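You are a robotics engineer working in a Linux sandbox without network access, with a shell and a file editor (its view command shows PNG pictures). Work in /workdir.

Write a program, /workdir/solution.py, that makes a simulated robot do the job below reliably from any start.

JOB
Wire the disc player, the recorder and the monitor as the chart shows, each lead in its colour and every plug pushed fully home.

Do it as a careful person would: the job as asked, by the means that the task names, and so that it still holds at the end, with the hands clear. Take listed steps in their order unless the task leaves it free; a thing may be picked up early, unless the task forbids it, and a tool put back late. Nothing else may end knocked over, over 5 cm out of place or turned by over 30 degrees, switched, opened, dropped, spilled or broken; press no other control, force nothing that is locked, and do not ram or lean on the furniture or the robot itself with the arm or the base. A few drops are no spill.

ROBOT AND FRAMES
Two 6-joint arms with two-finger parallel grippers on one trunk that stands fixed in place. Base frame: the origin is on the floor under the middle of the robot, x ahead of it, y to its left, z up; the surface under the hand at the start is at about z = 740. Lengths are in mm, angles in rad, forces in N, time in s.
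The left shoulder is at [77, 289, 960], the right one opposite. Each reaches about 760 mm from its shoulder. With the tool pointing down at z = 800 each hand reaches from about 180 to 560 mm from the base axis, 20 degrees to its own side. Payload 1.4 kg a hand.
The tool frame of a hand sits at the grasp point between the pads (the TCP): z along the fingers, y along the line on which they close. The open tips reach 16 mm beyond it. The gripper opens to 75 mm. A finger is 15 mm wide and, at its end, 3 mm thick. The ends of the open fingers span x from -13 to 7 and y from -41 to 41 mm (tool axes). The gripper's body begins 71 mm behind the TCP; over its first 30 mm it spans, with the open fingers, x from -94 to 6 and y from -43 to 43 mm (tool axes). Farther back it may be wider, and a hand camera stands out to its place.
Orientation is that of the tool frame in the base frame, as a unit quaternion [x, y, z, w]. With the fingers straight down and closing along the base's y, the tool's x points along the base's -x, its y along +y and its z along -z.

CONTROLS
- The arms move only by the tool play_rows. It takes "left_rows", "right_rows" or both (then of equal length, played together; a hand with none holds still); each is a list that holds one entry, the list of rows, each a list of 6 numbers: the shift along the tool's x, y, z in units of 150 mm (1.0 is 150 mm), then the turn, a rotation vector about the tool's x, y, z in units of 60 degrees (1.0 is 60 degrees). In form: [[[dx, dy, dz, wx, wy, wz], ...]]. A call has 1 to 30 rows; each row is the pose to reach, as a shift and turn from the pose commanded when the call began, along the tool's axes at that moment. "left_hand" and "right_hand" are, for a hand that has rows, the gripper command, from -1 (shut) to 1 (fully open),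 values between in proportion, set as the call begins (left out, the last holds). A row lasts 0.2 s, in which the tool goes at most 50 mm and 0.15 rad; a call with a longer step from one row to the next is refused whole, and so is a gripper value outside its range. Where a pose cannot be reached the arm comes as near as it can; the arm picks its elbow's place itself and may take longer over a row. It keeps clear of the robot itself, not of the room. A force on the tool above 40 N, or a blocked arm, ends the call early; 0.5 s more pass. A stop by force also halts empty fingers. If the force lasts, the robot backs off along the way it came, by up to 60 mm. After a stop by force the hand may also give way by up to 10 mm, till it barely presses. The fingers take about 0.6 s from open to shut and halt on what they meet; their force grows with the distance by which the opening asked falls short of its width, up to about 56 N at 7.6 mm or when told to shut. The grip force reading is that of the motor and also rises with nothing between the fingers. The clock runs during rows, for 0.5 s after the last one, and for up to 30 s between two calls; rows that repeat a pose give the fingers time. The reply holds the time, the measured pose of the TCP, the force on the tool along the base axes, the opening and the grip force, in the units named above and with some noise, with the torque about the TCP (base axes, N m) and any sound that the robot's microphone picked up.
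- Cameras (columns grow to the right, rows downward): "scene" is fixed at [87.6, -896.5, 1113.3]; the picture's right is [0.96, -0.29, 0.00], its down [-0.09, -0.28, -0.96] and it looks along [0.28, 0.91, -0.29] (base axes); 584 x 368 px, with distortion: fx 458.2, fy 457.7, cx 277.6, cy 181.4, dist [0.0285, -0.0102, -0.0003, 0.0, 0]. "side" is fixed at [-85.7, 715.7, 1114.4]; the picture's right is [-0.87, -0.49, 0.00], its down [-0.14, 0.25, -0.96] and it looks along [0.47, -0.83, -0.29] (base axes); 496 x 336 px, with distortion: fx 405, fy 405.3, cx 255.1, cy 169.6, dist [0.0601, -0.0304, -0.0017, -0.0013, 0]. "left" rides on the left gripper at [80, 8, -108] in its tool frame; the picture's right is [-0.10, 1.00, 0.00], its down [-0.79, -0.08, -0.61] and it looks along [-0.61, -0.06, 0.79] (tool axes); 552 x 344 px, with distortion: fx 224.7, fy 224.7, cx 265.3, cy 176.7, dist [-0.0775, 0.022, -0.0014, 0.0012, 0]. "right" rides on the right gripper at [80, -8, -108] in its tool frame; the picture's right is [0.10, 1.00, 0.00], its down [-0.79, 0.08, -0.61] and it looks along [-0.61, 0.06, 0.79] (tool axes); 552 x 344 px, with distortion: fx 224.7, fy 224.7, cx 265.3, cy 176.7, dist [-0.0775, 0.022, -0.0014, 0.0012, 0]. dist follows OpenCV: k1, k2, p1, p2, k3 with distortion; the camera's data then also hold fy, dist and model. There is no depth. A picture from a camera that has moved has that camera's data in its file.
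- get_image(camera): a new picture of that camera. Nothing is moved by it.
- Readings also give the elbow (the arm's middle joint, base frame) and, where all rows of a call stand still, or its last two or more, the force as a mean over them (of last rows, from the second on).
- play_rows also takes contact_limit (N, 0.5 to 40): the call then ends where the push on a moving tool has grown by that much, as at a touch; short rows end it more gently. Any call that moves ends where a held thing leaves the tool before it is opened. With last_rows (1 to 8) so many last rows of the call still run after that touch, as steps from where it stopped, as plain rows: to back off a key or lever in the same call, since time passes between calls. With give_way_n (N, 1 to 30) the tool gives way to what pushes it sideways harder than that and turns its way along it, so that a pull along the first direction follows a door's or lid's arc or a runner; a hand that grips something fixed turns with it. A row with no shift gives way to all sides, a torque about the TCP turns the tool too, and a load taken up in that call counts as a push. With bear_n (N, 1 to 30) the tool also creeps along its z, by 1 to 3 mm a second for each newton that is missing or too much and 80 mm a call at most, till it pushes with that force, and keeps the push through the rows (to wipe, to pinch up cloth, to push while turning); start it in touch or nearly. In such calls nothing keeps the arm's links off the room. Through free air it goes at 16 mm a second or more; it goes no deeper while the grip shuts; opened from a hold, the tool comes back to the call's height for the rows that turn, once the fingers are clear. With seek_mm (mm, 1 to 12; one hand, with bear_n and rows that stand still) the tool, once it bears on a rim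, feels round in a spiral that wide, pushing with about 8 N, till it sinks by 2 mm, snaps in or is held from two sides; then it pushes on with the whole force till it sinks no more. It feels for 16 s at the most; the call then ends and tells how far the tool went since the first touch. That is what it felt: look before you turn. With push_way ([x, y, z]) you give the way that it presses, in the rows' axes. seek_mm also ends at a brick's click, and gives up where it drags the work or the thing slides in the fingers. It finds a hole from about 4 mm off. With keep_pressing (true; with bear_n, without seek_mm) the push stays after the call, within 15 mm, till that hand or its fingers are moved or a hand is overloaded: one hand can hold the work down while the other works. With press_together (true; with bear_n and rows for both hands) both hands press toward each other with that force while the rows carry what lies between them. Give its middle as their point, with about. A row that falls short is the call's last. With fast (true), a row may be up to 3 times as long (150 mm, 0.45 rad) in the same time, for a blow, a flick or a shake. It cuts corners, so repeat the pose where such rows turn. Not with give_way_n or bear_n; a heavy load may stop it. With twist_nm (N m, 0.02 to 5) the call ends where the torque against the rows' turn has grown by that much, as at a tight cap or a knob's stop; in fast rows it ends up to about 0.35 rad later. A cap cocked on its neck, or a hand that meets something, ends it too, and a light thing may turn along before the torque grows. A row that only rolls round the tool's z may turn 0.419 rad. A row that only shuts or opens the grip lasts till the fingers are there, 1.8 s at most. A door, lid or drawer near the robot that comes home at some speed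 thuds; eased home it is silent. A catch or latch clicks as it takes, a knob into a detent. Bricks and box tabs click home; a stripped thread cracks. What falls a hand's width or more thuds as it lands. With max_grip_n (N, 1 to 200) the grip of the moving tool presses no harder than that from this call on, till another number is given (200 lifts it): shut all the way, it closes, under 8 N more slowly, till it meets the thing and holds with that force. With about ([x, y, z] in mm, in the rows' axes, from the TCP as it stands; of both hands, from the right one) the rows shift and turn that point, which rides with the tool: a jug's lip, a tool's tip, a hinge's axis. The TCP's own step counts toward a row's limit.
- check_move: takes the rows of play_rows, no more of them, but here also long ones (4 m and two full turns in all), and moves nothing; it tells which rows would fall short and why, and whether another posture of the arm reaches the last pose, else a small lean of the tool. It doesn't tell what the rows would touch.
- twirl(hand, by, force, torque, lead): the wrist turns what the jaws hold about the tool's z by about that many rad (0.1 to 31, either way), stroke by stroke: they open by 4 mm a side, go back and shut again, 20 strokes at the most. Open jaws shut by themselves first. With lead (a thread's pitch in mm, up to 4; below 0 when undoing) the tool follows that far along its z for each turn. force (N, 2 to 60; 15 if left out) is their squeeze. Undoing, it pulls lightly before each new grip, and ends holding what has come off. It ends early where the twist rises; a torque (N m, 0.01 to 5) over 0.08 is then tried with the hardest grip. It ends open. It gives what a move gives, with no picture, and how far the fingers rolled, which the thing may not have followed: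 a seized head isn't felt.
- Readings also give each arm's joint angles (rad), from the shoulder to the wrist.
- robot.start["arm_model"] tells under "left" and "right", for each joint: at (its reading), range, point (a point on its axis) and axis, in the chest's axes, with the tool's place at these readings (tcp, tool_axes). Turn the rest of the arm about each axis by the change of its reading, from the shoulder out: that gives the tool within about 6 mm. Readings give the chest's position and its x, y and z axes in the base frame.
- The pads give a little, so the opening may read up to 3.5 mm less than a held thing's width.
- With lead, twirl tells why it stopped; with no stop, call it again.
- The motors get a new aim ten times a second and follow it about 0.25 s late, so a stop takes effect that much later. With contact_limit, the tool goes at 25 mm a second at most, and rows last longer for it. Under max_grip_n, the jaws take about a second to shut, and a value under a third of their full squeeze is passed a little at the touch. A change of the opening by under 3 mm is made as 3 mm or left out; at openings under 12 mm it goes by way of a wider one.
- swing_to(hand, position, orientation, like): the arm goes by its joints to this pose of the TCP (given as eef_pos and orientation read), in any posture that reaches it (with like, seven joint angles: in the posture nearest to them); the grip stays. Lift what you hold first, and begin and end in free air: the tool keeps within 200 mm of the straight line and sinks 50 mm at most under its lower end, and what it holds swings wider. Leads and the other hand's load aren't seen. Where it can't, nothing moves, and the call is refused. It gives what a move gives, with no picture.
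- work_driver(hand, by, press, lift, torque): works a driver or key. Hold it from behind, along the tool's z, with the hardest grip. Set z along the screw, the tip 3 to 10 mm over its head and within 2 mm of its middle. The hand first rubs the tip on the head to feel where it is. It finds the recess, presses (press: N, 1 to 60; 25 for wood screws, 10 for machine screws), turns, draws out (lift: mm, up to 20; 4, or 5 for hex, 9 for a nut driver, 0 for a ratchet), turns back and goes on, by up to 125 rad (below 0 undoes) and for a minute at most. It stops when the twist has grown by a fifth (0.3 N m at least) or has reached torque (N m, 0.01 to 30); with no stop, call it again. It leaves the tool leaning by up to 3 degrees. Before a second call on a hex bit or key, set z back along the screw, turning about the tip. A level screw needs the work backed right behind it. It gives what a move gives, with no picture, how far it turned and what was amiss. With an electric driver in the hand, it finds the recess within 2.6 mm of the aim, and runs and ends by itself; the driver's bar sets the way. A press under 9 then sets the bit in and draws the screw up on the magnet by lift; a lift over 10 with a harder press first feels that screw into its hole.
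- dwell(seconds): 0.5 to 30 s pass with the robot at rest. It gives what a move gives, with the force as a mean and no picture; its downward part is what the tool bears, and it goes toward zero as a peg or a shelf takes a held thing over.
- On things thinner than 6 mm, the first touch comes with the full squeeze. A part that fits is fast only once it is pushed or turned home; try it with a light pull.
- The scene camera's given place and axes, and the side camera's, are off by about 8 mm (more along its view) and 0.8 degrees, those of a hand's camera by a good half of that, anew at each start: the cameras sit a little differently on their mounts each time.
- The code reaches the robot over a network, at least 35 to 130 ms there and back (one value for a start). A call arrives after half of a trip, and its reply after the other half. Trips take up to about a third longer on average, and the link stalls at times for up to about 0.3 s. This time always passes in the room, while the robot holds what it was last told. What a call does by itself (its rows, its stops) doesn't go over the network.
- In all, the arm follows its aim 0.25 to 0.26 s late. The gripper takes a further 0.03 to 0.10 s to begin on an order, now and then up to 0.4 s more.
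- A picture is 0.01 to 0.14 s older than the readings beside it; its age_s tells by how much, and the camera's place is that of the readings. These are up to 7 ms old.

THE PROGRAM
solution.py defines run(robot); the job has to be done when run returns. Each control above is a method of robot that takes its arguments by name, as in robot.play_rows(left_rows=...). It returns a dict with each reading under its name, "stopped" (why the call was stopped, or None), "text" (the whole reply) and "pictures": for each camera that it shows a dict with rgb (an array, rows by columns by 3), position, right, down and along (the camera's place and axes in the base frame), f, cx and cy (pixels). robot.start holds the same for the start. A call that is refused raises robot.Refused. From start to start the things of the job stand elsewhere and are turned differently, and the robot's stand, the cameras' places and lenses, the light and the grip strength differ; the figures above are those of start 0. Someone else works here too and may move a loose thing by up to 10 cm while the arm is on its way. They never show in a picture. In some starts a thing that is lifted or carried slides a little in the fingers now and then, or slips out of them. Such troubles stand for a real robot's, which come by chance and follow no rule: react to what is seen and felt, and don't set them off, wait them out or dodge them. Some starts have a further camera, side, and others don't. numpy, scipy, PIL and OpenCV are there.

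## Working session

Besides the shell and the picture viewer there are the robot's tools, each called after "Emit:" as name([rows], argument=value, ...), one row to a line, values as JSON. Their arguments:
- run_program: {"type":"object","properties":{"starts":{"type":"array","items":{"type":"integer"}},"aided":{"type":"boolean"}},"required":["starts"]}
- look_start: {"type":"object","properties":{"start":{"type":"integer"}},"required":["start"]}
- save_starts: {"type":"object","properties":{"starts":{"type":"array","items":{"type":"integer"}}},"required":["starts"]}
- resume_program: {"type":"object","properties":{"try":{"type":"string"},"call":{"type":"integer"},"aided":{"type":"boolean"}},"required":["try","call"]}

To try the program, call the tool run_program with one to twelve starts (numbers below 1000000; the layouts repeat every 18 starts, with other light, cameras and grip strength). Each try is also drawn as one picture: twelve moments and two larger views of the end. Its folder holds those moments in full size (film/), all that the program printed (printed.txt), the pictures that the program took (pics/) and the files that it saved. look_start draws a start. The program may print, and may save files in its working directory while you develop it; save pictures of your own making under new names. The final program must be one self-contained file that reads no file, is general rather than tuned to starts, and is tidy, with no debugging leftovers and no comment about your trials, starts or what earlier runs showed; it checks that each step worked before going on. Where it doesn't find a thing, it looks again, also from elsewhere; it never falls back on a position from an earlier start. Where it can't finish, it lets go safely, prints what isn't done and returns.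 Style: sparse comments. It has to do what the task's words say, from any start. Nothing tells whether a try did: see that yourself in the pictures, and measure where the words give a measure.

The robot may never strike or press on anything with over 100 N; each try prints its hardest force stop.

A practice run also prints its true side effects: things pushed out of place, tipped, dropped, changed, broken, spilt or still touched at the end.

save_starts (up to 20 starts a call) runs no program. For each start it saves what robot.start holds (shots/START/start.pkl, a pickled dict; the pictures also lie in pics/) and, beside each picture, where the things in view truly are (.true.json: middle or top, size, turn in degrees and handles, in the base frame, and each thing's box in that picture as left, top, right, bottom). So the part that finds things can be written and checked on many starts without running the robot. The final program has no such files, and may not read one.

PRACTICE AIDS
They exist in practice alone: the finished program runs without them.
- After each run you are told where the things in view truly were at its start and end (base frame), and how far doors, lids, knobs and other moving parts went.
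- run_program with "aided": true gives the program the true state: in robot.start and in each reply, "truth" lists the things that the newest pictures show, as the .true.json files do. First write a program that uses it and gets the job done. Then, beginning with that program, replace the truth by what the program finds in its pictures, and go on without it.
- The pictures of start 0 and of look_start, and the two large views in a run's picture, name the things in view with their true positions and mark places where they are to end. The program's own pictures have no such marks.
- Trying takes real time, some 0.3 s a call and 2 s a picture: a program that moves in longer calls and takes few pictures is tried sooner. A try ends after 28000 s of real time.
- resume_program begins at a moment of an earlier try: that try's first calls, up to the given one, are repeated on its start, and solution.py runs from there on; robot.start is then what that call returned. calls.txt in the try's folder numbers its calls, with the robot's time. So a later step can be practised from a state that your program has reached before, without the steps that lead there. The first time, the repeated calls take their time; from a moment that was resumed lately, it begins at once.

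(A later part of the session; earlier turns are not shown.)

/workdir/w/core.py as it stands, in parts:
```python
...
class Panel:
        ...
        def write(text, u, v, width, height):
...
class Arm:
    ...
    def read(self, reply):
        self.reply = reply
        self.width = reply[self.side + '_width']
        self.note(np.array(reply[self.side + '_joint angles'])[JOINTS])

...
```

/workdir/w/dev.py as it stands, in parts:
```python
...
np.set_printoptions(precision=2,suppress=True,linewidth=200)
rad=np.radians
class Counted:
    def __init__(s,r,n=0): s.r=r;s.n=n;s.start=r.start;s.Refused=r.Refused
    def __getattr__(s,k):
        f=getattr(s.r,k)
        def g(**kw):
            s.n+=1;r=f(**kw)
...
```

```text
look right  0 [True, True, True] jump [16.64 -9.77 -5.1 ] [ 1.33  0.74 -3.74] 2.71s
move right [ 330. -230.  860.] err [ 0.44 -0.67 -4.41] [0.12 0.31 0.15] dq [ -7.05  14.43   5.85 -16.69  -6.77  -6.51] lead [ 0.01 -2.31  0.64  0.03 -0.48 -0.46] 
look right  28 [True, True, True] jump [-7.36  2.58  1.82] [ 1.06  0.32 -1.28] 0.18s
move right [ 300. -150.  920.] err [ 0.65 -0.27 -2.56] [-0.28  0.69  0.14] dq [ 1.6  11.62 -8.1   3.64 -1.41 -4.68] lead [ 0.77  0.24 -0.48  0.73 -0.89 -0.61] 
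look right  32 [True, True, True] jump [1.69 0.63 0.93] [ 0.21 -0.49 -0.49] 0.30s
move right [ 310. -400.  900.] err [-1.35  0.32 -1.45] [ 0.19 -0.14  0.21] dq [-8.94 -2.23  8.94 -9.36 -5.07 -5.59] lead [ 0.28  1.18 -1.56 -0.37 -0.61 -0.53] 
look right  26 [True, True, True] jump [-1.64  1.98 -1.44] [ 0.4   0.03 -0.13] 0.17s
[ 529.39  272.16   -3.65  513.16  101.84   -2.98  492.18 -291.65   -3.37  785.25]

start 4: the program ran to its end; ended at 34 s after 17 calls; force stops 0; side effects: none; picture: runs/009_start4/film.png
truly, at the start (base frame, mm): yellow lead middle [244.0, 364.0, 743.0]; yellow plug middle [337.0, 427.0, 746.0], turned -77.0 degrees; yellow plug middle [355.0, 349.0, 746.0], turned -77.0 degrees; white lead middle [241.0, 61.0, 743.0]; white plug middle [347.0, 88.0, 747.0], turned -97.0 degrees; white plug middle [337.0, 8.0, 746.0], turned -97.0 degrees; red lead middle [285.0, 204.0, 743.0]; red plug middle [361.0, 287.0, 746.0], turned -63.0 degrees; red plug middle [397.0, 216.0, 746.0], turned -63.0 degrees; black lead middle [349.0, 118.0, 743.0]; black plug middle [456.0, 123.0, 746.0], turned -109.0 degrees; black plug middle [430.0, 47.0, 746.0], turned -109.0 degrees; yellow lead middle [266.0, -244.0, 743.0]; yellow plug middle [377.0, -226.0, 746.0], turned -102.0 degrees; yellow plug middle [361.0, -304.0, 746.0], turned -102.0 degrees; white lead middle [234.0, -81.0, 743.0]
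truly, at the end (base frame, mm): yellow lead middle [244.0, 364.0, 743.0]; yellow plug middle [337.0, 427.0, 746.0], turned -77.0 degrees; yellow plug middle [355.0, 349.0, 746.0], turned -77.0 degrees; white lead middle [241.0, 61.0, 743.0]; white plug middle [347.0, 88.0, 747.0], turned -97.0 degrees; white plug middle [337.0, 8.0, 746.0], turned -97.0 degrees; red lead middle [285.0, 204.0, 743.0]; red plug middle [361.0, 287.0, 746.0], turned -63.0 degrees; red plug middle [397.0, 216.0, 746.0], turned -63.0 degrees; black lead middle [349.0, 118.0, 743.0]; black plug middle [456.0, 123.0, 746.0], turned -109.0 degrees; black plug middle [430.0, 47.0, 746.0], turned -109.0 degrees; yellow lead middle [266.0, -244.0, 743.0]; yellow plug middle [377.0, -226.0, 746.0], turned -102.0 degrees; yellow plug middle [361.0, -304.0, 746.0], turned -102.0 degrees; white lead middle [234.0, -81.0, 743.0]
left mount [  79.31    6.51 -108.22] 0.9270527153249525
right mount [  79.93   -7.57 -106.95] 0.9303938558656459
move right [ 290. -380.  950.] err [ 0.52 -2.38  0.36] [-0.94  0.11 -0.41] dq [ 0.9   2.19 -3.36 -1.48 16.22  7.96] lead [-1.13  0.83 -0.79 -0.89 -0.25 -1.66] 
move left [320.  40. 870.] err [-1.94  2.45 -4.67] [ 0.27  0.47 -0.28] dq [ -2.3    2.59  15.19 -10.79  -5.08  -6.32] lead [ 1.33  0.85  0.05 -0.31  1.39  1.53] 
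look left  0 [True, True, True] jump [ 5.23  1.36 -0.23] [ 1.42 -1.76 -1.16] 4.88s
move left [330. 230. 860.] err [-1.97  0.59 -2.1 ] [-0.04  0.55 -0.23] dq [-2.59  3.57  4.09  0.45 -5.56 -5.19] lead [-0.63 -1.32  0.75 -1.03 -0.57 -0.57] 
look left  0 [True, True, True] jump [ 0.01 -2.79  1.65] [-0.54 -0.28 -1.72] 2.06s
move left [300. 150. 920.] err [-2.06  0.7  -1.73] [0.17 0.28 0.38] dq [ 3.19 -3.4   9.99 -2.75  0.42  5.81] lead [ 0.54  1.23 -1.66  1.21 -1.03  0.52] 
look left  30 [True, True, True] jump [ 1.59  0.3  -0.4 ] [ 0.3  -0.57  0.55] 0.18s
move left [310. 400. 900.] err [-0.6  -1.49 -0.9 ] [-0.16  0.19 -0.25] dq [-0.7   1.71  1.04 -0.83 -1.56  0.85] lead [-0.9   0.86 -1.07 -0.94 -0.88 -1.07] 
look left  19 [True, True, True] jump [-0.37 -0.31 -0.41] [-0.63  0.14 -0.05] 0.14s
move right [320. -40. 870.] err [-1.47  1.78  0.21] [0.04 0.04 0.35] dq [ 5.74  0.34 -1.42  0.91 -1.06 -0.15] lead [ 0.18  0.98 -0.91 -1.06  1.08  1.01] 
look right  0 [True, True, True] jump [7.89 6.68 1.8 ] [ 1.17 -2.76 -1.96] 2.59s
move right [ 330. -230.  860.] err [-2.33 -0.92 -2.23] [ 0.08  0.45 -0.21] dq [-2.59  1.36  7.03 -0.74 -2.77  2.52] lead [-0.63 -1.13  0.55 -0.96 -0.79 -1.21] 
look right  17 [True, True, True] jump [-6.75  1.07  0.27] [ 0.53  0.18 -0.99] 0.11s
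move right [ 300. -150.  920.] err [-1.73  0.58 -3.28] [-0.23  0.4   0.1 ] dq [ 6.09  3.55  7.91 -5.46  0.24  2.45] lead [ 0.13  0.77 -1.52  1.42 -1.02 -1.2 ] 
look right  27 [True, True, True] jump [ 4.19  1.5  -1.82] [ 0.55 -0.53 -0.12] 0.19s
move right [ 310. -400.  900.] err [-1.79  0.9  -0.18] [-0.05  0.14 -0.1 ] dq [-1.42 -3.76  6.19 -3.14  2.29  3.53] lead [-0.8   1.31 -1.39 -0.78 -1.18 -1.29] 
look right  14 [True, True, True] jump [-3.43  2.43 -2.16] [ 0.09  0.23 -0.15] 0.11s
[ 478.51  387.73    6.94  506.22  223.3    -1.81  504.56 -178.56   -4.18  785.43]

start 5: the program ran to its end; ended at 32 s after 17 calls; force stops 0; side effects: none; picture: runs/009_start5/film.png
truly, at the start (base frame, mm): yellow lead middle [384.0, 371.0, 743.0]; yellow plug middle [497.0, 373.0, 746.0], turned -110.0 degrees; yellow plug middle [470.0, 298.0, 746.0], turned -110.0 degrees; white lead middle [399.0, 49.0, 743.0]; white plug middle [506.0, 72.0, 746.0], turned -99.0 degrees; white plug middle [493.0, -7.0, 746.0], turned -99.0 degrees; red lead middle [275.0, 56.0, 743.0]; red plug middle [361.0, 127.0, 746.0], turned -71.0 degrees; red plug middle [387.0, 52.0, 747.0], turned -71.0 degrees; black lead middle [363.0, -202.0, 744.0]; black plug middle [455.0, -149.0, 746.0], turned -84.0 degrees; black plug middle [468.0, -229.0, 746.0], turned -80.0 degrees; yellow lead middle [358.0, -391.0, 743.0]; yellow plug middle [468.0, -368.0, 746.0], turned -99.0 degrees; yellow plug middle [456.0, -447.0, 746.0], turned -99.0 degrees; white lead middle [347.0, -217.0, 743.0]
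truly, at the end (base frame, mm): yellow lead middle [384.0, 371.0, 743.0]; yellow plug middle [497.0, 373.0, 746.0], turned -110.0 degrees; yellow plug middle [470.0, 298.0, 746.0], turned -110.0 degrees; white lead middle [399.0, 49.0, 743.0]; white plug middle [506.0, 72.0, 746.0], turned -99.0 degrees; white plug middle [493.0, -7.0, 746.0], turned -99.0 degrees; red lead middle [275.0, 56.0, 743.0]; red plug middle [361.0, 127.0, 746.0], turned -71.0 degrees; red plug middle [387.0, 52.0, 747.0], turned -71.0 degrees; black lead middle [363.0, -202.0, 744.0]; black plug middle [455.0, -149.0, 746.0], turned -84.0 degrees; black plug middle [468.0, -229.0, 746.0], turned -80.0 degrees; yellow lead middle [358.0, -391.0, 743.0]; yellow plug middle [468.0, -368.0, 746.0], turned -99.0 degrees; yellow plug middle [456.0, -447.0, 746.0], turned -99.0 degrees; white lead middle [347.0, -217.0, 743.0]
left mount [  77.82    9.1  -110.28] 0.9448438099900541
right mount [  79.76  -11.47 -111.66] 0.9199480886610438
move right [ 290. -380.  950.] err [-1.98 -3.71 -0.06] [-0.59  0.08 -0.29] dq [-9.21 -4.28  5.05 -2.35 10.24 -4.17] lead [ 0.32  1.34 -1.32 -0.82  0.21 -0.65] 
move left [320.  40. 870.] err [-0.95  1.33 -0.54] [0.02 0.31 0.23] dq [-2.11 -1.41  3.05  3.25 -3.1   3.02] lead [ 1.3   1.09  0.81 -1.21  1.24  0.75] 
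look left  0 [True, True, True] jump [ 4.74 -1.43  0.35] [ 0.17 -1.78 -0.  ] 5.12s
move left [330. 230. 860.] err [ 0.27 -1.3  -0.81] [-0.05  0.19 -0.17] dq [ 3.12  6.49 -3.18 -0.29 -1.53  0.69] lead [-1.45 -1.57  1.2  -0.98 -0.88 -1.06] 
look left  0 [True, True, True] jump [-1.39 -2.39  1.97] [-0.65 -0.25 -1.15] 2.02s
move left [300. 150. 920.] err [-1.54  2.42 -0.36] [0.24 0.33 0.55] dq [-2.17 -5.74  6.41  4.08  1.36  4.05] lead [ 1.31  1.38 -1.42  0.69 -1.1   0.66] 
look left  20 [True, True, True] jump [ 1.36  0.09 -0.43] [ 0.27 -0.58  0.56] 0.13s
move left [310. 400. 900.] err [ 0.36 -3.14 -1.69] [ 0.04  0.23 -0.31] dq [ 7.94  3.9   2.39 -5.21  3.22  6.89] lead [-2.13  0.69 -1.15 -0.64 -1.25 -1.57] 
look left  16 [True, True, True] jump [-0.44 -0.44 -0.41] [-0.51  0.18 -0.07] 0.11s
move right [320. -40. 870.] err [-1.85  1.16  0.21] [0.26 0.01 0.28] dq [ 4.41 -4.63  5.5  -4.1  -3.14  0.49] lead [ 0.37  1.28 -1.34 -0.74  1.24  0.96] 
look right  0 [True, True, True] jump [  5.37 -19.68  -6.77] [-5.26 -0.52 -1.2 ] 2.95s
move right [ 330. -230.  860.] err [-1.32  1.01 -3.54] [-0.16  0.38 -0.04] dq [ 5.55 10.9   4.6  -6.73  3.56  5.85] lead [-1.79 -1.97  0.72 -0.6  -1.27 -1.49] 
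look right  26 [True, True, True] jump [-10.     1.81  -1.23] [ 1.    0.74 -1.19] 0.17s
move right [ 300. -150.  920.] err [-1.6  -1.09 -0.15] [-0.17  0.12 -0.04] dq [ 4.31 -5.22  6.64  2.41  1.67  1.49] lead [ 0.38  1.34 -1.42  0.83 -1.13 -1.12] 
look right  30 [True, True, True] jump [2.32 0.25 1.5 ] [ 0.52 -0.39 -0.15] 0.19s
move right [ 310. -400.  900.] err [-1.37  1.77 -0.05] [0.18 0.26 0.13] dq [-2.71 -3.16 -0.36  1.23 -1.    0.26] lead [-0.61  1.25 -0.98 -1.08 -0.92 -1.02] 
look right  27 [True, True, True] jump [-1.82  2.57 -1.39] [ 0.21 -0.11 -0.19] 0.18s
[ 550.81  270.41   -2.26  543.31   99.86   -2.6   513.76 -294.49   -5.04  785.54]

start 6: the program ran to its end; ended at 31 s after 17 calls; force stops 0; side effects: none; picture: runs/009_start6/film.png
truly, at the start (base frame, mm): yellow lead middle [303.0, 244.0, 744.0]; yellow plug middle [401.0, 298.0, 746.0], turned -81.0 degrees; yellow plug middle [413.0, 219.0, 746.0], turned -82.0 degrees; white lead middle [412.0, 114.0, 743.0]; white plug middle [520.0, 121.0, 746.0], turned -108.0 degrees; white plug middle [496.0, 45.0, 746.0], turned -109.0 degrees; red lead middle [298.0, 208.0, 743.0]; red plug middle [403.0, 255.0, 746.0], turned -82.0 degrees; red plug middle [402.0, 178.0, 746.0], turned -87.0 degrees; black lead middle [292.0, 19.0, 744.0]; black plug middle [388.0, 47.0, 746.0], turned -98.0 degrees; black plug middle [394.0, -14.0, 747.0], turned -87.0 degrees; yellow lead middle [298.0, -246.0, 743.0]; yellow plug middle [409.0, -264.0, 746.0], turned -121.0 degrees; yellow plug middle [368.0, -333.0, 746.0], turned -121.0 degrees; white lead middle [351.0, -65.0, 743.0]
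truly, at the end (base frame, mm): yellow lead middle [303.0, 244.0, 744.0]; yellow plug middle [401.0, 298.0, 746.0], turned -81.0 degrees; yellow plug middle [413.0, 219.0, 746.0], turned -82.0 degrees; white lead middle [412.0, 114.0, 743.0]; white plug middle [520.0, 121.0, 746.0], turned -108.0 degrees; white plug middle [496.0, 45.0, 746.0], turned -109.0 degrees; red lead middle [298.0, 208.0, 743.0]; red plug middle [403.0, 255.0, 746.0], turned -82.0 degrees; red plug middle [402.0, 178.0, 746.0], turned -87.0 degrees; black lead middle [292.0, 19.0, 744.0]; black plug middle [388.0, 47.0, 746.0], turned -98.0 degrees; black plug middle [394.0, -14.0, 747.0], turned -87.0 degrees; yellow lead middle [298.0, -246.0, 743.0]; yellow plug middle [409.0, -264.0, 746.0], turned -121.0 degrees; yellow plug middle [368.0, -333.0, 746.0], turned -121.0 degrees; white lead middle [351.0, -65.0, 743.0]
left mount [  77.15    9.9  -112.67] 0.9269285520560969
right mount [  78.22   -7.38 -101.84] 0.9117654330292189
move right [ 290. -380.  950.] err [-0.92 -0.93  1.32] [-0.96  0.    0.17] dq [ 5.85 -7.29  2.54  0.18 16.16  2.81] lead [-1.84  1.57 -1.16 -1.01 -0.24 -1.23] 
move left [320.  40. 870.] err [-0.79 -0.42 -2.86] [0.22 0.19 0.01] dq [ 2.57  7.87  0.99 -2.97  0.88  2.71] lead [ 0.63  0.53  0.94 -0.81  0.93  0.77] 
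look left  0 [True, True, True] jump [ 0.25  7.5  -6.4 ] [ 2.17 -0.49  0.57] 2.55s
move left [330. 230. 860.] err [-2.04  3.15 -2.44] [-0.2   0.16  0.01] dq [-12.38  -4.51  15.24 -10.57  -8.2   -9.79] lead [ 0.77 -0.6   0.05 -0.36 -0.37 -0.18] 
look left  0 [True, True, True] jump [-6.68 -2.33  1.27] [-1.24  0.66  2.21] 1.86s
move left [300. 150. 920.] err [-1.7   0.21 -2.29] [0.17 0.37 0.01] dq [ 4.2   0.3   7.7  -2.61 -0.49  2.4 ] lead [ 0.4   0.98 -1.5   1.19 -0.96 -1.2 ] 
look left  18 [True, True, True] jump [ 0.47 -0.02 -0.56] [ 0.5  -0.47  0.49] 0.13s
move left [310. 400. 900.] err [-0.1  -3.7  -0.33] [ 0.14 -0.45 -0.28] dq [  7.04 -11.24  12.48 -11.07   0.76   6.48] lead [-2.01  1.9  -1.76 -0.27 -1.06 -1.54] 
look left  16 [True, True, True] jump [-0.65 -1.87  0.11] [-0.83 -0.04  0.04] 0.11s
move right [320. -40. 870.] err [0.28 0.31 0.2 ] [ 0.12 -0.16 -0.01] dq [ 0.31 -1.42  1.69 -3.57  0.75  0.31] lead [ 0.96  1.08 -1.11 -0.77  0.94  0.97] 
look right  0 [True, True, True] jump [-11.6  -24.7  -16.14] [-4.48  4.15  0.02] 2.29s
move right [ 330. -230.  860.] err [-2.43  0.   -0.95] [-0.04  0.3   0.04] dq [ 1.68 -2.17  5.46  2.85 -0.31  1.67] lead [-1.24 -0.81  0.67 -1.17 -0.98 -1.14] 
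look right  22 [True, True, True] jump [-6.54  2.35  1.21] [ 0.98  0.49 -0.81] 0.16s
move right [ 300. -150.  920.] err [-2.43 -2.5  -0.24] [-0.04  0.4   0.09] dq [-2.28 -8.42 10.54  3.32 -2.67 -7.  ] lead [ 1.33  1.55 -1.66  0.77 -0.79 -0.42] 
look right  32 [True, True, True] jump [ 0.41 -0.1   1.7 ] [ 0.32 -0.47 -0.37] 0.19s
move right [ 310. -400.  900.] err [-1.39  4.3  -2.4 ] [0.13 0.17 0.61] dq [ 7.62 -4.77 11.06 -7.92 -0.75  2.86] lead [-2.09  1.38 -1.67 -0.49 -0.94 -1.24] 
look right  20 [True, True, True] jump [-2.78  2.81 -0.24] [ 0.1   0.02 -0.23] 0.14s
[ 537.31  326.61   -1.9   553.86  160.49   -2.08  515.6  -236.46   -2.58  785.57]

start 7: the program ran to its end; ended at 32 s after 17 calls; force stops 0; side effects: none; picture: runs/009_start7/film.png
truly, at the start (base frame, mm): yellow lead middle [327.0, 330.0, 744.0]; yellow plug middle [373.0, 422.0, 746.0], turned -52.0 degrees; yellow plug middle [444.0, 368.0, 746.0], turned -58.0 degrees; white lead middle [260.0, 124.0, 744.0]; white plug middle [371.0, 123.0, 746.0], turned -111.0 degrees; white plug middle [337.0, 49.0, 747.0], turned -111.0 degrees; red lead middle [326.0, 287.0, 744.0]; red plug middle [437.0, 274.0, 747.0], turned -118.0 degrees; red plug middle [401.0, 202.0, 746.0], turned -118.0 degrees; black lead middle [327.0, 77.0, 743.0]; black plug middle [432.0, 60.0, 746.0], turned -121.0 degrees; black plug middle [392.0, -8.0, 746.0], turned -121.0 degrees; yellow lead middle [265.0, -322.0, 743.0]; yellow plug middle [356.0, -255.0, 746.0], turned -74.0 degrees; yellow plug middle [377.0, -332.0, 746.0], turned -74.0 degrees; white lead middle [268.0, -198.0, 743.0]
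truly, at the end (base frame, mm): yellow lead middle [327.0, 330.0, 744.0]; yellow plug middle [373.0, 422.0, 746.0], turned -52.0 degrees; yellow plug middle [444.0, 368.0, 746.0], turned -58.0 degrees; white lead middle [260.0, 124.0, 744.0]; white plug middle [371.0, 123.0, 746.0], turned -111.0 degrees; white plug middle [337.0, 49.0, 747.0], turned -111.0 degrees; red lead middle [326.0, 287.0, 744.0]; red plug middle [437.0, 274.0, 747.0], turned -118.0 degrees; red plug middle [401.0, 202.0, 746.0], turned -118.0 degrees; black lead middle [327.0, 77.0, 743.0]; black plug middle [432.0, 60.0, 746.0], turned -121.0 degrees; black plug middle [392.0, -8.0, 746.0], turned -121.0 degrees; yellow lead middle [265.0, -322.0, 743.0]; yellow plug middle [356.0, -255.0, 746.0], turned -74.0 degrees; yellow plug middle [377.0, -332.0, 746.0], turned -74.0 degrees; white lead middle [268.0, -198.0, 743.0]
left mount [  80.15   11.68 -109.75] 0.9340010377338348
right mount [  82.12   -2.8  -105.28] 0.913646858871043
move right [ 290. -380.  950.] err [-1.11 -2.69 -2.04] [-0.84  0.45 -0.47] dq [-1.88  3.66  5.73 -5.87 16.25  6.27] lead [-0.73  0.72 -1.37 -0.56 -0.25 -1.52] 
move left [320.  40. 870.] err [-2.13  0.15 -1.7 ] [0.25 0.18 0.01] dq [4.61 1.9  3.83 1.17 1.93 4.67] lead [ 0.34  0.89  0.76 -1.08  0.85  0.61] 
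look left  0 [True, True, True] jump [ 1.33  0.68 -5.32] [-0.08  0.24  0.43] 2.52s
move left [330. 230. 860.] err [-2.32 -1.   -2.76] [-0.12  0.48 -0.36] dq [ 2.72  4.47  6.6  -3.73 -5.49 -1.38] lead [-1.39 -1.4   0.59 -0.77 -0.58 -0.89] 
look left  0 [True, True, True] jump [-2.7  -2.39  1.39] [-0.85  0.09 -0.38] 2.12s
move left [300. 150. 920.] err [-3.31  0.62 -0.64] [0.2  0.32 0.44] dq [ 6.03 -8.07 11.09  1.55  0.49  9.43] lead [ 0.14  1.54 -1.72  0.89 -1.04  0.21] 
look left  26 [True, True, True] jump [-0.2  -0.15  1.38] [ 0.2  -0.45  0.43] 0.18s
move left [310. 400. 900.] err [ 2.1  -1.94 -1.78] [-0.06  0.17 -0.52] dq [ 4.    9.67 -5.18 -4.09  0.11  1.13] lead [-1.57  0.23 -0.68 -0.72 -1.01 -1.09] 
look left  21 [True, True, True] jump [-1.29 -1.6   0.37] [-0.51  0.01 -0.08] 0.13s
move right [320. -40. 870.] err [-2.5   1.47 -0.55] [0.17 0.32 0.1 ] dq [ 5.1   0.1   1.25  1.76 -4.92  5.27] lead [ 0.27  0.99 -1.08 -1.11  1.38  0.56] 
look right  0 [True, True, True] jump [ 3.53 -2.24 -3.32] [-0.5  -1.64 -1.3 ] 3.05s
move right [ 330. -230.  860.] err [ 0.7  -0.26 -0.88] [-0.1   0.58  0.04] dq [ -2.65  12.44 -10.04   7.33  -2.25  -2.54] lead [-0.62 -2.08  1.64 -1.46 -0.83 -0.79] 
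look right  20 [True, True, True] jump [-5.87  2.37  1.37] [ 1.08  0.12 -0.83] 0.13s
move right [ 300. -150.  920.] err [ 1.18 -0.03 -1.45] [-0.31  0.29  0.08] dq [ 1.23  7.85 -5.85  2.78  2.42 -2.08] lead [ 0.82  0.49 -0.62  0.8  -1.19 -0.83] 
look right  33 [True, True, True] jump [ 2.72  0.85 -1.2 ] [ 0.18 -0.55 -0.29] 0.19s
move right [ 310. -400.  900.] err [-0.97  0.45 -0.67] [-0.14  0.21  0.2 ] dq [-2.28  1.71  2.58 -3.57  3.25 -1.48] lead [-0.67  0.86 -1.16 -0.76 -1.25 -0.88] 
look right  19 [True, True, True] jump [-3.36  2.45 -1.98] [ 0.59  0.32 -0.16] 0.13s
[ 492.12  339.06    3.49  495.13  165.91   -0.88  493.4  -230.9   -16.29  785.78]

start 8: the program ran to its end; ended at 29 s after 17 calls; force stops 0; side effects: none; picture: runs/009_start8/film.png
truly, at the start (base frame, mm): yellow lead middle [389.0, 353.0, 743.0]; yellow plug middle [495.0, 392.0, 746.0], turned -91.0 degrees; yellow plug middle [494.0, 312.0, 746.0], turned -91.0 degrees; white lead middle [354.0, 77.0, 743.0]; white plug middle [446.0, 136.0, 746.0], turned -78.0 degrees; white plug middle [462.0, 58.0, 746.0], turned -78.0 degrees; red lead middle [381.0, 219.0, 743.0]; red plug middle [486.0, 256.0, 746.0], turned -91.0 degrees; red plug middle [485.0, 176.0, 746.0], turned -91.0 degrees; black lead middle [317.0, -68.0, 743.0]; black plug middle [404.0, -6.0, 746.0], turned -76.0 degrees; black plug middle [423.0, -84.0, 746.0], turned -76.0 degrees; yellow lead middle [327.0, -214.0, 744.0]; yellow plug middle [446.0, -195.0, 746.0], turned -98.0 degrees; yellow plug middle [413.0, -265.0, 746.0], turned -92.0 degrees; white lead middle [348.0, -196.0, 743.0]
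truly, at the end (base frame, mm): yellow lead middle [389.0, 353.0, 743.0]; yellow plug middle [495.0, 392.0, 746.0], turned -91.0 degrees; yellow plug middle [494.0, 312.0, 746.0], turned -91.0 degrees; white lead middle [354.0, 77.0, 743.0]; white plug middle [446.0, 136.0, 746.0], turned -78.0 degrees; white plug middle [462.0, 58.0, 746.0], turned -78.0 degrees; red lead middle [381.0, 219.0, 743.0]; red plug middle [486.0, 256.0, 746.0], turned -91.0 degrees; red plug middle [485.0, 176.0, 746.0], turned -91.0 degrees; black lead middle [317.0, -68.0, 743.0]; black plug middle [404.0, -6.0, 746.0], turned -76.0 degrees; black plug middle [423.0, -84.0, 746.0], turned -76.0 degrees; yellow lead middle [327.0, -214.0, 744.0]; yellow plug middle [446.0, -195.0, 746.0], turned -98.0 degrees; yellow plug middle [413.0, -265.0, 746.0], turned -92.0 degrees; white lead middle [348.0, -196.0, 743.0]
left mount [  74.64    8.74 -102.  ] 0.9339222380167453
right mount [  81.48  -12.76 -108.18] 0.9650144676735921
move right [ 290. -380.  950.] err [-0.38  2.38 -1.41] [0.31 0.28 0.28] dq [ 6.16  2.34  4.03 -0.17 -3.81  1.27] lead [ 0.12 -1.21  0.75 -0.99 -0.71  0.89] 
move left [320.  40. 870.] err [-3.55 -0.23 -0.44] [ 0.09  0.18 -0.02] dq [ 7.47 -3.89  6.12  3.47  0.81  7.59] lead [-0.07  1.24  0.62 -1.22  0.94  0.37] 
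look left  0 [True, True, True] jump [-10.63  10.55  -9.63] [2.25 2.63 0.3 ] 3.44s
move left [330. 230. 860.] err [-3.11  1.62 -4.56] [-0.3   0.34  0.22] dq [ -6.71   0.56  19.31 -15.48  -7.41   0.06] lead [-0.04 -1.06 -0.19 -0.07 -0.43 -1.  ] 
look left  0 [True, True, True] jump [-0.37 -2.68  2.01] [-0.73 -0.31 -1.24] 1.97s
move left [300. 150. 920.] err [-1.55 -1.12 -1.41] [0.15 0.27 0.21] dq [ 6.87  0.5   3.57 -0.32  0.15  8.06] lead [ 0.02  0.97 -1.23  1.03 -1.01  0.33] 
look left  25 [True, True, True] jump [0.24 0.89 0.36] [ 0.32 -0.46  0.46] 0.17s
move left [310. 400. 900.] err [-1.81  0.6  -0.12] [ 0.26 -0.09 -0.13] dq [-6.32 -7.03  7.34 -3.46  2.83 -4.18] lead [-0.1   1.56 -1.45 -0.77 -1.22 -0.65] 
look left  19 [True, True, True] jump [ 0.23 -1.35  0.39] [-0.52 -0.02 -0.1 ] 0.12s
move right [320. -40. 870.] err [-1.21 -0.81  0.92] [-0.17  0.18  0.17] dq [ 0.69 -3.39 -0.27  7.31 -1.08 -2.16] lead [ 0.9   1.2  -0.98 -1.47  1.08  1.18] 
look right  0 [True, True, True] jump [-5.02 -0.87 -2.44] [-1.54 -1.12  1.15] 2.21s
move right [ 330. -230.  860.] err [ 0.    0.11 -0.33] [ 0.12  0.34 -0.11] dq [-1.35  5.05 -4.78  5.09 -3.3   1.39] lead [-0.81 -1.44  1.3  -1.32 -0.75 -1.12] 
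look right  20 [True, True, True] jump [-3.33  1.71  0.5 ] [ 0.56  0.19 -0.4 ] 0.13s
move right [ 300. -150.  920.] err [-0.33 -0.29 -1.09] [-0.13  0.34  0.09] dq [ 0.02  3.98 -0.43  2.88 -0.74 -3.53] lead [ 1.    0.74 -0.97  0.79 -0.94 -0.71] 
look right  29 [True, True, True] jump [ 2.29  1.05 -1.21] [ 0.3  -0.24 -0.3 ] 0.19s
move right [ 310. -400.  900.] err [-0.23  1.3  -3.01] [0.3  0.14 0.03] dq [ -0.1    5.81   7.35 -12.31  -3.69   4.21] lead [-0.99  0.54 -1.46 -0.17 -0.72 -1.35] 
look right  21 [True, True, True] jump [-2.53  1.83 -1.76] [ 0.03  0.17 -0.02] 0.14s
[ 537.12  350.13   -1.49  535.5   171.83   -0.19  572.52 -221.79  -20.05  785.39]

start 9: the program ran to its end; ended at 32 s after 17 calls; force stops 0; side effects: none; picture: runs/009_start9/film.png
truly, at the start (base frame, mm): yellow lead middle [336.0, 314.0, 743.0]; yellow plug middle [444.0, 346.0, 746.0], turned -94.0 degrees; yellow plug middle [438.0, 266.0, 746.0], turned -94.0 degrees; white lead middle [320.0, 122.0, 744.0]; white plug middle [420.0, 162.0, 746.0], turned -89.0 degrees; white plug middle [423.0, 83.0, 747.0], turned -93.0 degrees; red lead middle [257.0, 220.0, 742.0]; red plug middle [370.0, 215.0, 746.0], turned -112.0 degrees; red plug middle [342.0, 160.0, 750.0], turned -101.0 degrees; black lead middle [388.0, 92.0, 743.0]; black plug middle [493.0, 120.0, 746.0], turned -96.0 degrees; black plug middle [480.0, 41.0, 746.0], turned -97.0 degrees; yellow lead middle [245.0, -123.0, 741.0]; yellow plug middle [357.0, -120.0, 746.0], turned -109.0 degrees; yellow plug middle [331.0, -195.0, 746.0], turned -109.0 degrees; white lead middle [366.0, -37.0, 743.0]
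truly, at the end (base frame, mm): yellow lead middle [336.0, 314.0, 743.0]; yellow plug middle [444.0, 346.0, 746.0], turned -94.0 degrees; yellow plug middle [438.0, 266.0, 746.0], turned -94.0 degrees; white lead middle [320.0, 122.0, 744.0]; white plug middle [420.0, 162.0, 746.0], turned -89.0 degrees; white plug middle [423.0, 83.0, 747.0], turned -93.0 degrees; red lead middle [257.0, 220.0, 742.0]; red plug middle [370.0, 215.0, 746.0], turned -112.0 degrees; red plug middle [342.0, 160.0, 750.0], turned -101.0 degrees; black lead middle [388.0, 92.0, 743.0]; black plug middle [493.0, 120.0, 746.0], turned -96.0 degrees; black plug middle [480.0, 41.0, 746.0], turned -97.0 degrees; yellow lead middle [245.0, -123.0, 741.0]; yellow plug middle [357.0, -120.0, 746.0], turned -109.0 degrees; yellow plug middle [331.0, -195.0, 746.0], turned -109.0 degrees; white lead middle [366.0, -37.0, 743.0]
left mount [  74.37    3.15 -107.27] 0.9432997758402982
right mount [  83.92  -13.74 -111.18] 0.8967767233623622
move right [ 290. -380.  950.] err [-1.55  1.    0.02] [-0.2  -0.02 -0.17] dq [ 3.27 -7.77  8.08 -1.66  3.17  6.23] lead [-1.47  1.61 -1.51 -0.88  0.76 -1.52] 
move left [320.  40. 870.] err [ 0.24 -1.07 -1.94] [0.05 0.23 0.19] dq [ 0.55  9.4  -5.01  0.34 -1.14  4.65] lead [ 0.92  0.44  1.32 -1.02  1.09  0.61] 
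look left  0 [False, True, True] jump [-6.12 -1.89 -7.68] [-1.71  2.56  1.65] 2.32s
move left [330. 230. 860.] err [ 0.6   1.92 -1.3 ] [ 0.01  0.17 -0.08] dq [-8.81  5.05  0.95 -4.66 -4.84 -8.82] lead [ 0.26 -1.45  0.94 -0.72 -0.63 -0.26] 
look left  0 [False, True, True] jump [-6.11 -3.46  2.26] [-1.7   0.58  5.35] 3.12s
move left [300. 150. 920.] err [-0.95  2.8   0.53] [-0.09  0.43  0.66] dq [-8.98 -7.33  4.02  6.29 -4.79  1.16] lead [ 2.28  1.49 -1.26  0.54 -0.63 -0.14] 
look left  18 [True, True, True] jump [ 1.07 -2.7  -1.22] [ 0.39 -0.61 -0.54] 0.64s
move left [310. 400. 900.] err [-1.05 -1.33  2.25] [-0.24 -0.07 -0.06] dq [-4.89 -5.09 -3.22  8.49 -4.37  0.23] lead [-0.3   1.41 -0.8  -1.56 -0.66 -1.02] 
look left  18 [True, True, True] jump [-0.28 -3.52  0.62] [-0.92 -0.11 -0.09] 0.13s
move right [320. -40. 870.] err [ 0.05  2.01 -0.93] [0.1  0.01 0.14] dq [ 2.96  5.75 -3.54 -3.08 -1.06  0.95] lead [ 0.58  0.66 -0.78 -0.8   1.08  0.92] 
look right  0 [True, True, True] jump [ -5.   -20.11  -3.62] [-2.15  0.66 -2.93] 2.53s
move right [ 330. -230.  860.] err [ 0.16 -0.68 -1.47] [-0.36  0.47  0.1 ] dq [-1.02 10.56 -5.56  3.75  2.64 -3.25] lead [-0.85 -1.88  1.35 -1.23 -1.2  -0.73] 
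look right  21 [True, True, True] jump [-2.    1.68  0.41] [ 0.27  0.03 -0.66] 0.18s
move right [ 300. -150.  920.] err [-3.5  -0.27 -1.68] [-0.15  0.43  0.29] dq [ 3.57 -4.08 11.96 -2.09 -1.27 -2.29] lead [ 0.49  1.26 -1.76  1.15 -0.9  -0.81] 
look right  31 [True, True, True] jump [ 2.03 -0.23 -0.33] [ 0.25 -0.29 -0.27] 0.20s
move right [ 310. -400.  900.] err [-2.88  0.86  0.1 ] [ 0.08 -0.09  0.03] dq [ -4.12 -11.66  11.68  -1.43  -2.23  -0.87] lead [-0.41  1.94 -1.71 -0.91 -0.83 -0.93] 
look right  19 [True, True, True] jump [-2.35  1.54 -1.26] [-0.09  0.34 -0.05] 0.12s
[ 541.75  375.34   -1.07  538.27  205.3    -1.61  506.05 -193.33   -1.47  785.46]

start 10: the program ran to its end; ended at 30 s after 17 calls; force stops 0; side effects: none; picture: runs/009_start10/film.png
truly, at the start (base frame, mm): yellow lead middle [241.0, 248.0, 741.0]; yellow plug middle [345.0, 292.0, 746.0], turned -88.0 degrees; yellow plug middle [348.0, 213.0, 747.0], turned -88.0 degrees; white lead middle [360.0, 121.0, 743.0]; white plug middle [469.0, 122.0, 746.0], turned -111.0 degrees; white plug middle [441.0, 47.0, 746.0], turned -111.0 degrees; red lead middle [378.0, 257.0, 743.0]; red plug middle [492.0, 292.0, 746.0], turned -124.0 degrees; red plug middle [446.0, 226.0, 746.0], turned -124.0 degrees; black lead middle [365.0, -80.0, 747.0]; black plug middle [436.0, -1.0, 746.0], turned -66.0 degrees; black plug middle [469.0, -74.0, 746.0], turned -66.0 degrees; yellow lead middle [369.0, -359.0, 743.0]; yellow plug middle [449.0, -281.0, 746.0], turned -67.0 degrees; yellow plug middle [481.0, -354.0, 746.0], turned -67.0 degrees; white lead middle [277.0, -116.0, 743.0]
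truly, at the end (base frame, mm): yellow lead middle [241.0, 248.0, 741.0]; yellow plug middle [345.0, 292.0, 746.0], turned -88.0 degrees; yellow plug middle [348.0, 213.0, 747.0], turned -88.0 degrees; white lead middle [360.0, 121.0, 743.0]; white plug middle [469.0, 122.0, 746.0], turned -111.0 degrees; white plug middle [441.0, 47.0, 746.0], turned -111.0 degrees; red lead middle [378.0, 257.0, 743.0]; red plug middle [492.0, 292.0, 746.0], turned -124.0 degrees; red plug middle [446.0, 226.0, 746.0], turned -124.0 degrees; black lead middle [365.0, -80.0, 747.0]; black plug middle [436.0, -1.0, 746.0], turned -66.0 degrees; black plug middle [469.0, -74.0, 746.0], turned -66.0 degrees; yellow lead middle [369.0, -359.0, 743.0]; yellow plug middle [449.0, -281.0, 746.0], turned -67.0 degrees; yellow plug middle [481.0, -354.0, 746.0], turned -67.0 degrees; white lead middle [277.0, -116.0, 743.0]
left mount [  89.35    8.89 -114.06] 0.8946039232485896
right mount [  80.08   -6.58 -110.77] 0.9637641071852966
move right [ 290. -380.  950.] err [-0.84 -1.08 -1.28] [0.06 0.25 0.12] dq [-4.04  2.77  2.94 -1.3   0.2  -6.1 ] lead [ 1.58 -1.24  0.81 -0.91  0.98  1.51] 
move left [320.  40. 870.] err [-1.82  1.31 -2.68] [ 0.36  0.42 -0.03] dq [ 0.81  3.96  4.54  1.28 -1.1   0.75] lead [ 0.88  0.77  0.72 -1.09  1.08  0.94] 
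look left  0 [True, True, True] jump [ 18.75 -17.51   9.22] [-3.73 -5.62  0.9 ] 4.95s
move left [330. 230. 860.] err [-1.91 -2.25 -2.07] [-0.08  0.03 -0.43] dq [ 9.2  -0.25  9.4  -8.86 -0.57  2.01] lead [-2.31 -0.98  0.39 -0.43 -0.96 -1.17] 
look left  0 [True, True, True] jump [ 3.24 -1.49  2.06] [ 0.09 -0.69 -0.75] 2.02s
move left [300. 150. 920.] err [-1.71 -0.4   1.11] [0.02 0.47 0.28] dq [ 2.53 -2.11 -4.24  9.94 -3.47  4.66] lead [ 0.64  1.14 -0.71  0.26 -0.73  0.61] 
look left  23 [True, True, True] jump [ 3.03 -1.17 -2.34] [ 0.09 -0.75  0.33] 0.15s
move left [310. 400. 900.] err [-0.76  0.22  0.2 ] [-0.13  0.19 -0.11] dq [-3.84  3.42 -3.72  3.2  -1.58 -1.75] lead [-0.45  0.72 -0.76 -1.23 -0.88 -0.85] 
look left  18 [True, True, True] jump [-0.98  0.45 -0.87] [ 0.05  0.23 -0.06] 0.12s
move right [320. -40. 870.] err [-2.36  2.1  -0.32] [0.38 0.2  0.19] dq [ 5.46 -1.7   3.32 -2.91 -6.15  4.41] lead [ 0.22  1.1  -1.21 -0.81  1.47  0.63] 
look right  0 [True, True, True] jump [ 17.1  -24.86  -9.65] [-3.83  0.76  0.19] 2.99s
move right [ 330. -230.  860.] err [-3.44  2.49 -2.5 ] [-0.12  0.31 -0.19] dq [12.77  2.34  8.1  -0.45  7.19 16.04] lead [-2.82 -1.22  0.5  -0.98 -1.55 -2.34] 
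look right  22 [True, True, True] jump [-11.57   1.71  -0.39] [ 1.02  1.1  -1.71] 0.15s
move right [ 300. -150.  920.] err [-3.7   0.39 -2.17] [-0.12  0.38  0.11] dq [10.77 -3.98 13.96 -3.55 -1.35  4.13] lead [-0.54  1.27 -1.89  1.26 -0.9  -1.34] 
look right  29 [True, True, True] jump [2.45 0.27 1.71] [ 0.43 -0.46 -0.11] 0.19s
move right [ 310. -400.  900.] err [-3.51  0.76 -2.54] [0.26 0.44 0.26] dq [-9.86 -2.81  9.11 -3.46 -2.84 -7.08] lead [ 0.41  1.23 -1.56 -0.77 -0.78 -0.41] 
look right  24 [True, True, True] jump [-3.78  3.79  0.01] [ 0.2  -0.01 -0.46] 0.18s
[ 577.23  304.59   -4.02  564.49  134.4    -4.39  520.62 -266.66   -5.88  785.52]

start 11: the program ran to its end; ended at 31 s after 17 calls; force stops 0; side effects: none; picture: runs/009_start11/film.png
truly, at the start (base frame, mm): yellow lead middle [317.0, 126.0, 743.0]; yellow plug middle [407.0, 193.0, 746.0], turned -74.0 degrees; yellow plug middle [429.0, 117.0, 746.0], turned -75.0 degrees; white lead middle [395.0, -5.0, 743.0]; white plug middle [495.0, 40.0, 746.0], turned -87.0 degrees; white plug middle [499.0, -40.0, 746.0], turned -87.0 degrees; red lead middle [293.0, -3.0, 746.0]; red plug middle [389.0, 38.0, 750.0], turned 124.0 degrees; red plug middle [381.0, -30.0, 746.0], turned 60.0 degrees; black lead middle [374.0, -108.0, 743.0]; black plug middle [481.0, -115.0, 746.0], turned -116.0 degrees; black plug middle [446.0, -187.0, 746.0], turned -116.0 degrees; yellow lead middle [394.0, -455.0, 743.0]; yellow plug middle [497.0, -409.0, 746.0], turned -87.0 degrees; yellow plug middle [501.0, -489.0, 746.0], turned -87.0 degrees; white lead middle [317.0, -257.0, 743.0]
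truly, at the end (base frame, mm): yellow lead middle [317.0, 126.0, 743.0]; yellow plug middle [407.0, 193.0, 746.0], turned -74.0 degrees; yellow plug middle [429.0, 117.0, 746.0], turned -75.0 degrees; white lead middle [395.0, -5.0, 743.0]; white plug middle [495.0, 40.0, 746.0], turned -87.0 degrees; white plug middle [499.0, -40.0, 746.0], turned -87.0 degrees; red lead middle [293.0, -3.0, 746.0]; red plug middle [389.0, 38.0, 750.0], turned 124.0 degrees; red plug middle [381.0, -30.0, 746.0], turned 60.0 degrees; black lead middle [374.0, -108.0, 743.0]; black plug middle [481.0, -115.0, 746.0], turned -116.0 degrees; black plug middle [446.0, -187.0, 746.0], turned -116.0 degrees; yellow lead middle [394.0, -455.0, 743.0]; yellow plug middle [497.0, -409.0, 746.0], turned -87.0 degrees; yellow plug middle [501.0, -489.0, 746.0], turned -87.0 degrees; white lead middle [317.0, -257.0, 743.0]
left mount [  74.95    3.94 -108.6 ] 0.9361719330597166
right mount [  76.99  -10.43 -104.75] 0.8948529921787818
move right [ 290. -380.  950.] err [-1.64 -3.21 -1.25] [-0.61  0.38 -0.52] dq [-6.75  1.77  4.32 -2.72 12.1   2.35] lead [-0.04  0.86 -1.28 -0.8  -0.91 -1.2 ] 
move left [320.  40. 870.] err [-0.31  1.59 -1.02] [-0.    0.24 -0.17] dq [-4.11 -1.94  6.41 -3.71 -5.11 -6.18] lead [ 1.59  1.12  0.6  -0.76  1.39 -0.49] 
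look left  0 [False, True, True] jump [-1.8   7.75 -1.8 ] [ 2.71 -0.25 -0.89] 1.79s
move left [330. 230. 860.] err [-0.71  0.05 -2.27] [ 0.07  0.4  -0.07] dq [-0.02  8.06  1.09 -2.23 -1.18 -1.1 ] lead [-1.   -1.71  0.94 -0.87 -0.91 -0.91] 
look left  0 [False, True, True] jump [-0.78 -1.85  1.  ] [-0.38  0.06 -1.4 ] 1.68s
move left [300. 150. 920.] err [-1.08  0.07 -0.88] [-0.05  0.2   0.32] dq [ 2.18 -0.81  5.34 -1.72 -2.25  3.39] lead [ 0.69  1.06 -1.35  1.13 -0.83  0.72] 
look left  14 [False, True, True] jump [1.72 1.12 0.45] [ 0.33 -0.33  0.74] 0.28s
move left [310. 400. 900.] err [ 0.1  -1.22 -0.91] [-0.29  0.26 -0.37] dq [-3.34  2.53 -3.01  3.43 -3.84 -1.79] lead [-0.52  0.8  -0.81 -1.23 -0.7  -0.85] 
look left  12 [False, True, True] jump [-0.6  -0.96  0.61] [-0.25 -0.14 -0.07] 0.29s
move right [320. -40. 870.] err [-1.32  1.31 -1.7 ] [0.15 0.12 0.28] dq [ 3.47  2.16  4.29 -7.06 -3.56 -0.41] lead [ 0.5   0.87 -1.27 -0.55  1.27  1.03] 
look right  0 [True, True, True] jump [ 2.17 15.83  3.82] [ 2.63 -3.31 -1.71] 3.00s
move right [ 330. -230.  860.] err [-0.62 -2.12 -2.07] [-0.02  0.23 -0.23] dq [-6.62  3.18  5.5  -5.29 -1.93 -2.6 ] lead [-0.05 -1.29  0.65 -0.67 -0.85 -0.78] 
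look right  26 [True, True, True] jump [-2.51  1.59  1.47] [ 0.46  0.13 -0.47] 0.16s
move right [ 300. -150.  920.] err [-1.74 -1.29 -1.72] [-0.39  0.44  0.06] dq [ 1.25  0.93  5.95  1.72  2.45 -2.43] lead [ 0.82  0.94 -1.4   0.87 -1.19 -0.8 ] 
look right  28 [True, True, True] jump [ 3.88  1.42 -2.97] [ 0.18 -0.61 -0.08] 0.18s
move right [ 310. -400.  900.] err [-1.49 -0.03 -1.18] [-0.06  0.25  0.11] dq [-2.99  2.01  4.08 -3.9   2.05 -0.92] lead [-0.57  0.84 -1.26 -0.73 -1.16 -0.92] 
look right  22 [True, True, True] jump [-2.64  1.92 -1.33] [ 0.16  0.23 -0.22] 0.14s
[ 520.83  254.89    4.23  548.54   80.54    0.77  552.9  -312.78    0.34  785.22]

start 12: the program ran to its end; ended at 32 s after 17 calls; force stops 0; side effects: none; picture: runs/009_start12/film.png
truly, at the start (base frame, mm): yellow lead middle [358.0, 481.0, 743.0]; yellow plug middle [455.0, 539.0, 746.0], turned -80.0 degrees; yellow plug middle [469.0, 460.0, 746.0], turned -80.0 degrees; white lead middle [375.0, 175.0, 743.0]; white plug middle [464.0, 237.0, 746.0], turned -77.0 degrees; white plug middle [483.0, 160.0, 746.0], turned -76.0 degrees; red lead middle [315.0, 344.0, 743.0]; red plug middle [426.0, 328.0, 746.0], turned -119.0 degrees; red plug middle [387.0, 258.0, 746.0], turned -119.0 degrees; black lead middle [292.0, 156.0, 744.0]; black plug middle [394.0, 191.0, 747.0], turned -91.0 degrees; black plug middle [390.0, 112.0, 746.0], turned -93.0 degrees; yellow lead middle [237.0, -143.0, 741.0]; yellow plug middle [337.0, -91.0, 747.0], turned -84.0 degrees; yellow plug middle [346.0, -170.0, 746.0], turned -83.0 degrees; white lead middle [352.0, -86.0, 743.0]
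truly, at the end (base frame, mm): yellow lead middle [358.0, 481.0, 743.0]; yellow plug middle [455.0, 539.0, 746.0], turned -80.0 degrees; yellow plug middle [469.0, 460.0, 746.0], turned -80.0 degrees; white lead middle [375.0, 175.0, 743.0]; white plug middle [464.0, 237.0, 746.0], turned -77.0 degrees; white plug middle [483.0, 160.0, 746.0], turned -76.0 degrees; red lead middle [315.0, 344.0, 743.0]; red plug middle [426.0, 328.0, 746.0], turned -119.0 degrees; red plug middle [387.0, 258.0, 746.0], turned -119.0 degrees; black lead middle [292.0, 156.0, 744.0]; black plug middle [394.0, 191.0, 747.0], turned -91.0 degrees; black plug middle [390.0, 112.0, 746.0], turned -93.0 degrees; yellow lead middle [237.0, -143.0, 741.0]; yellow plug middle [337.0, -91.0, 747.0], turned -84.0 degrees; yellow plug middle [346.0, -170.0, 746.0], turned -83.0 degrees; white lead middle [352.0, -86.0, 743.0]
left mount [  81.45    6.1  -106.32] 0.9127541415104586
right mount [  79.92   -7.75 -113.  ] 0.9764389715052689
move right [ 290. -380.  950.] err [-0.42 -5.36 -0.62] [-0.93  0.36 -0.29] dq [-9.06  6.18 -2.9  -1.93 17.3  -4.02] lead [ 0.29  0.52 -0.82 -0.86 -0.33 -0.67] 
move left [320.  40. 870.] err [-3.46 -0.48 -2.62] [ 0.04  0.07 -0.18] dq [ 8.   -1.48 12.95 -8.56  0.94  5.12] lead [-0.14  1.09 -1.81 -0.45  0.93  0.57] 
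look left  0 [True, True, True] jump [-0.83 -8.11  0.42] [-2.34  0.34  0.51] 4.10s
move left [330. 230. 860.] err [-0.05  0.17 -0.96] [-0.17  0.23 -0.13] dq [-3.47  3.75 -0.01 -1.57 -6.05 -3.88] lead [-0.5  -1.33  1.   -0.9  -0.53 -0.68] 
look left  0 [True, True, True] jump [ 0.47 -2.65  2.91] [-0.37 -0.62 -1.46] 2.08s
move left [300. 150. 920.] err [-2.68  1.57 -0.87] [0.22 0.51 0.26] dq [ 1.39 -5.7   7.66  3.73 -0.51  2.11] lead [ 0.8   1.38 -1.5   0.72 -0.96  0.82] 
look left  26 [True, True, True] jump [ 2.93  0.39 -1.05] [ 0.16 -0.53  0.47] 0.18s
move left [310. 400. 900.] err [-0.58 -2.22  0.6 ] [-0.25  0.02 -0.24] dq [ 0.28 -0.68 -0.51  2.77 -3.81  2.22] lead [-1.04  1.06 -0.97 -1.19 -0.71 -1.19] 
look left  19 [True, True, True] jump [ 0.03 -0.29 -0.32] [-0.33 -0.15  0.02] 0.16s
move right [320. -40. 870.] err [-0.8   2.18  0.48] [0.07 0.11 0.04] dq [ 4.74  3.55 -7.2   5.45 -0.94  4.83] lead [ 0.32  0.79 -0.55 -1.35  1.07  0.6 ] 
look right  0 [True, True, True] jump [ 5.46 -8.72 -1.68] [-1.71 -1.23 -0.68] 2.20s
move right [ 330. -230.  860.] err [-0.23  0.03 -1.78] [-0.01  0.33  0.14] dq [-1.21  7.43 -0.15 -2.21 -2.48 -2.65] lead [-0.83 -1.65  1.01 -0.87 -0.81 -0.78] 
look right  16 [True, True, True] jump [-4.42  1.39  0.88] [ 0.46  0.15 -0.53] 0.11s
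move right [ 300. -150.  920.] err [-1.23 -1.32 -0.76] [-0.27  0.39 -0.17] dq [ 0.75 -0.39  2.68  4.42  1.02  0.64] lead [ 0.89  1.03 -1.18  0.68 -1.08 -1.05] 
look right  22 [True, True, True] jump [ 3.19  0.93 -1.73] [ 0.22 -0.31 -0.1 ] 0.17s
move right [ 310. -400.  900.] err [0.36 0.11 0.71] [0.24 0.   0.21] dq [-5.55  3.4  -5.19  1.75 -4.78 -3.37] lead [-0.21  0.73 -0.68 -1.12 -0.63 -0.72] 
look right  16 [True, True, True] jump [-2.9   1.32 -1.22] [ 0.08  0.2  -0.02] 0.12s
[ 570.95  427.05    2.86  553.96  256.     -1.71  532.65 -144.56   -3.31  785.09]
```

```bash
cd /workdir && python - <<'E'
s=open('w/dev.py').read()
s=s.replace("rad=np.radians","rad=np.radians\n_dbg=[]\ndef print(*a):\n    if not _dbg: _dbg.append(open('dbg.txt','w'))\n    _dbg[0].write(' '.join(str(x) for x in a)+'\\n');_dbg[0].flush()")
open('w/dev.py','w').write(s)
E
```

```text
(no output)
```

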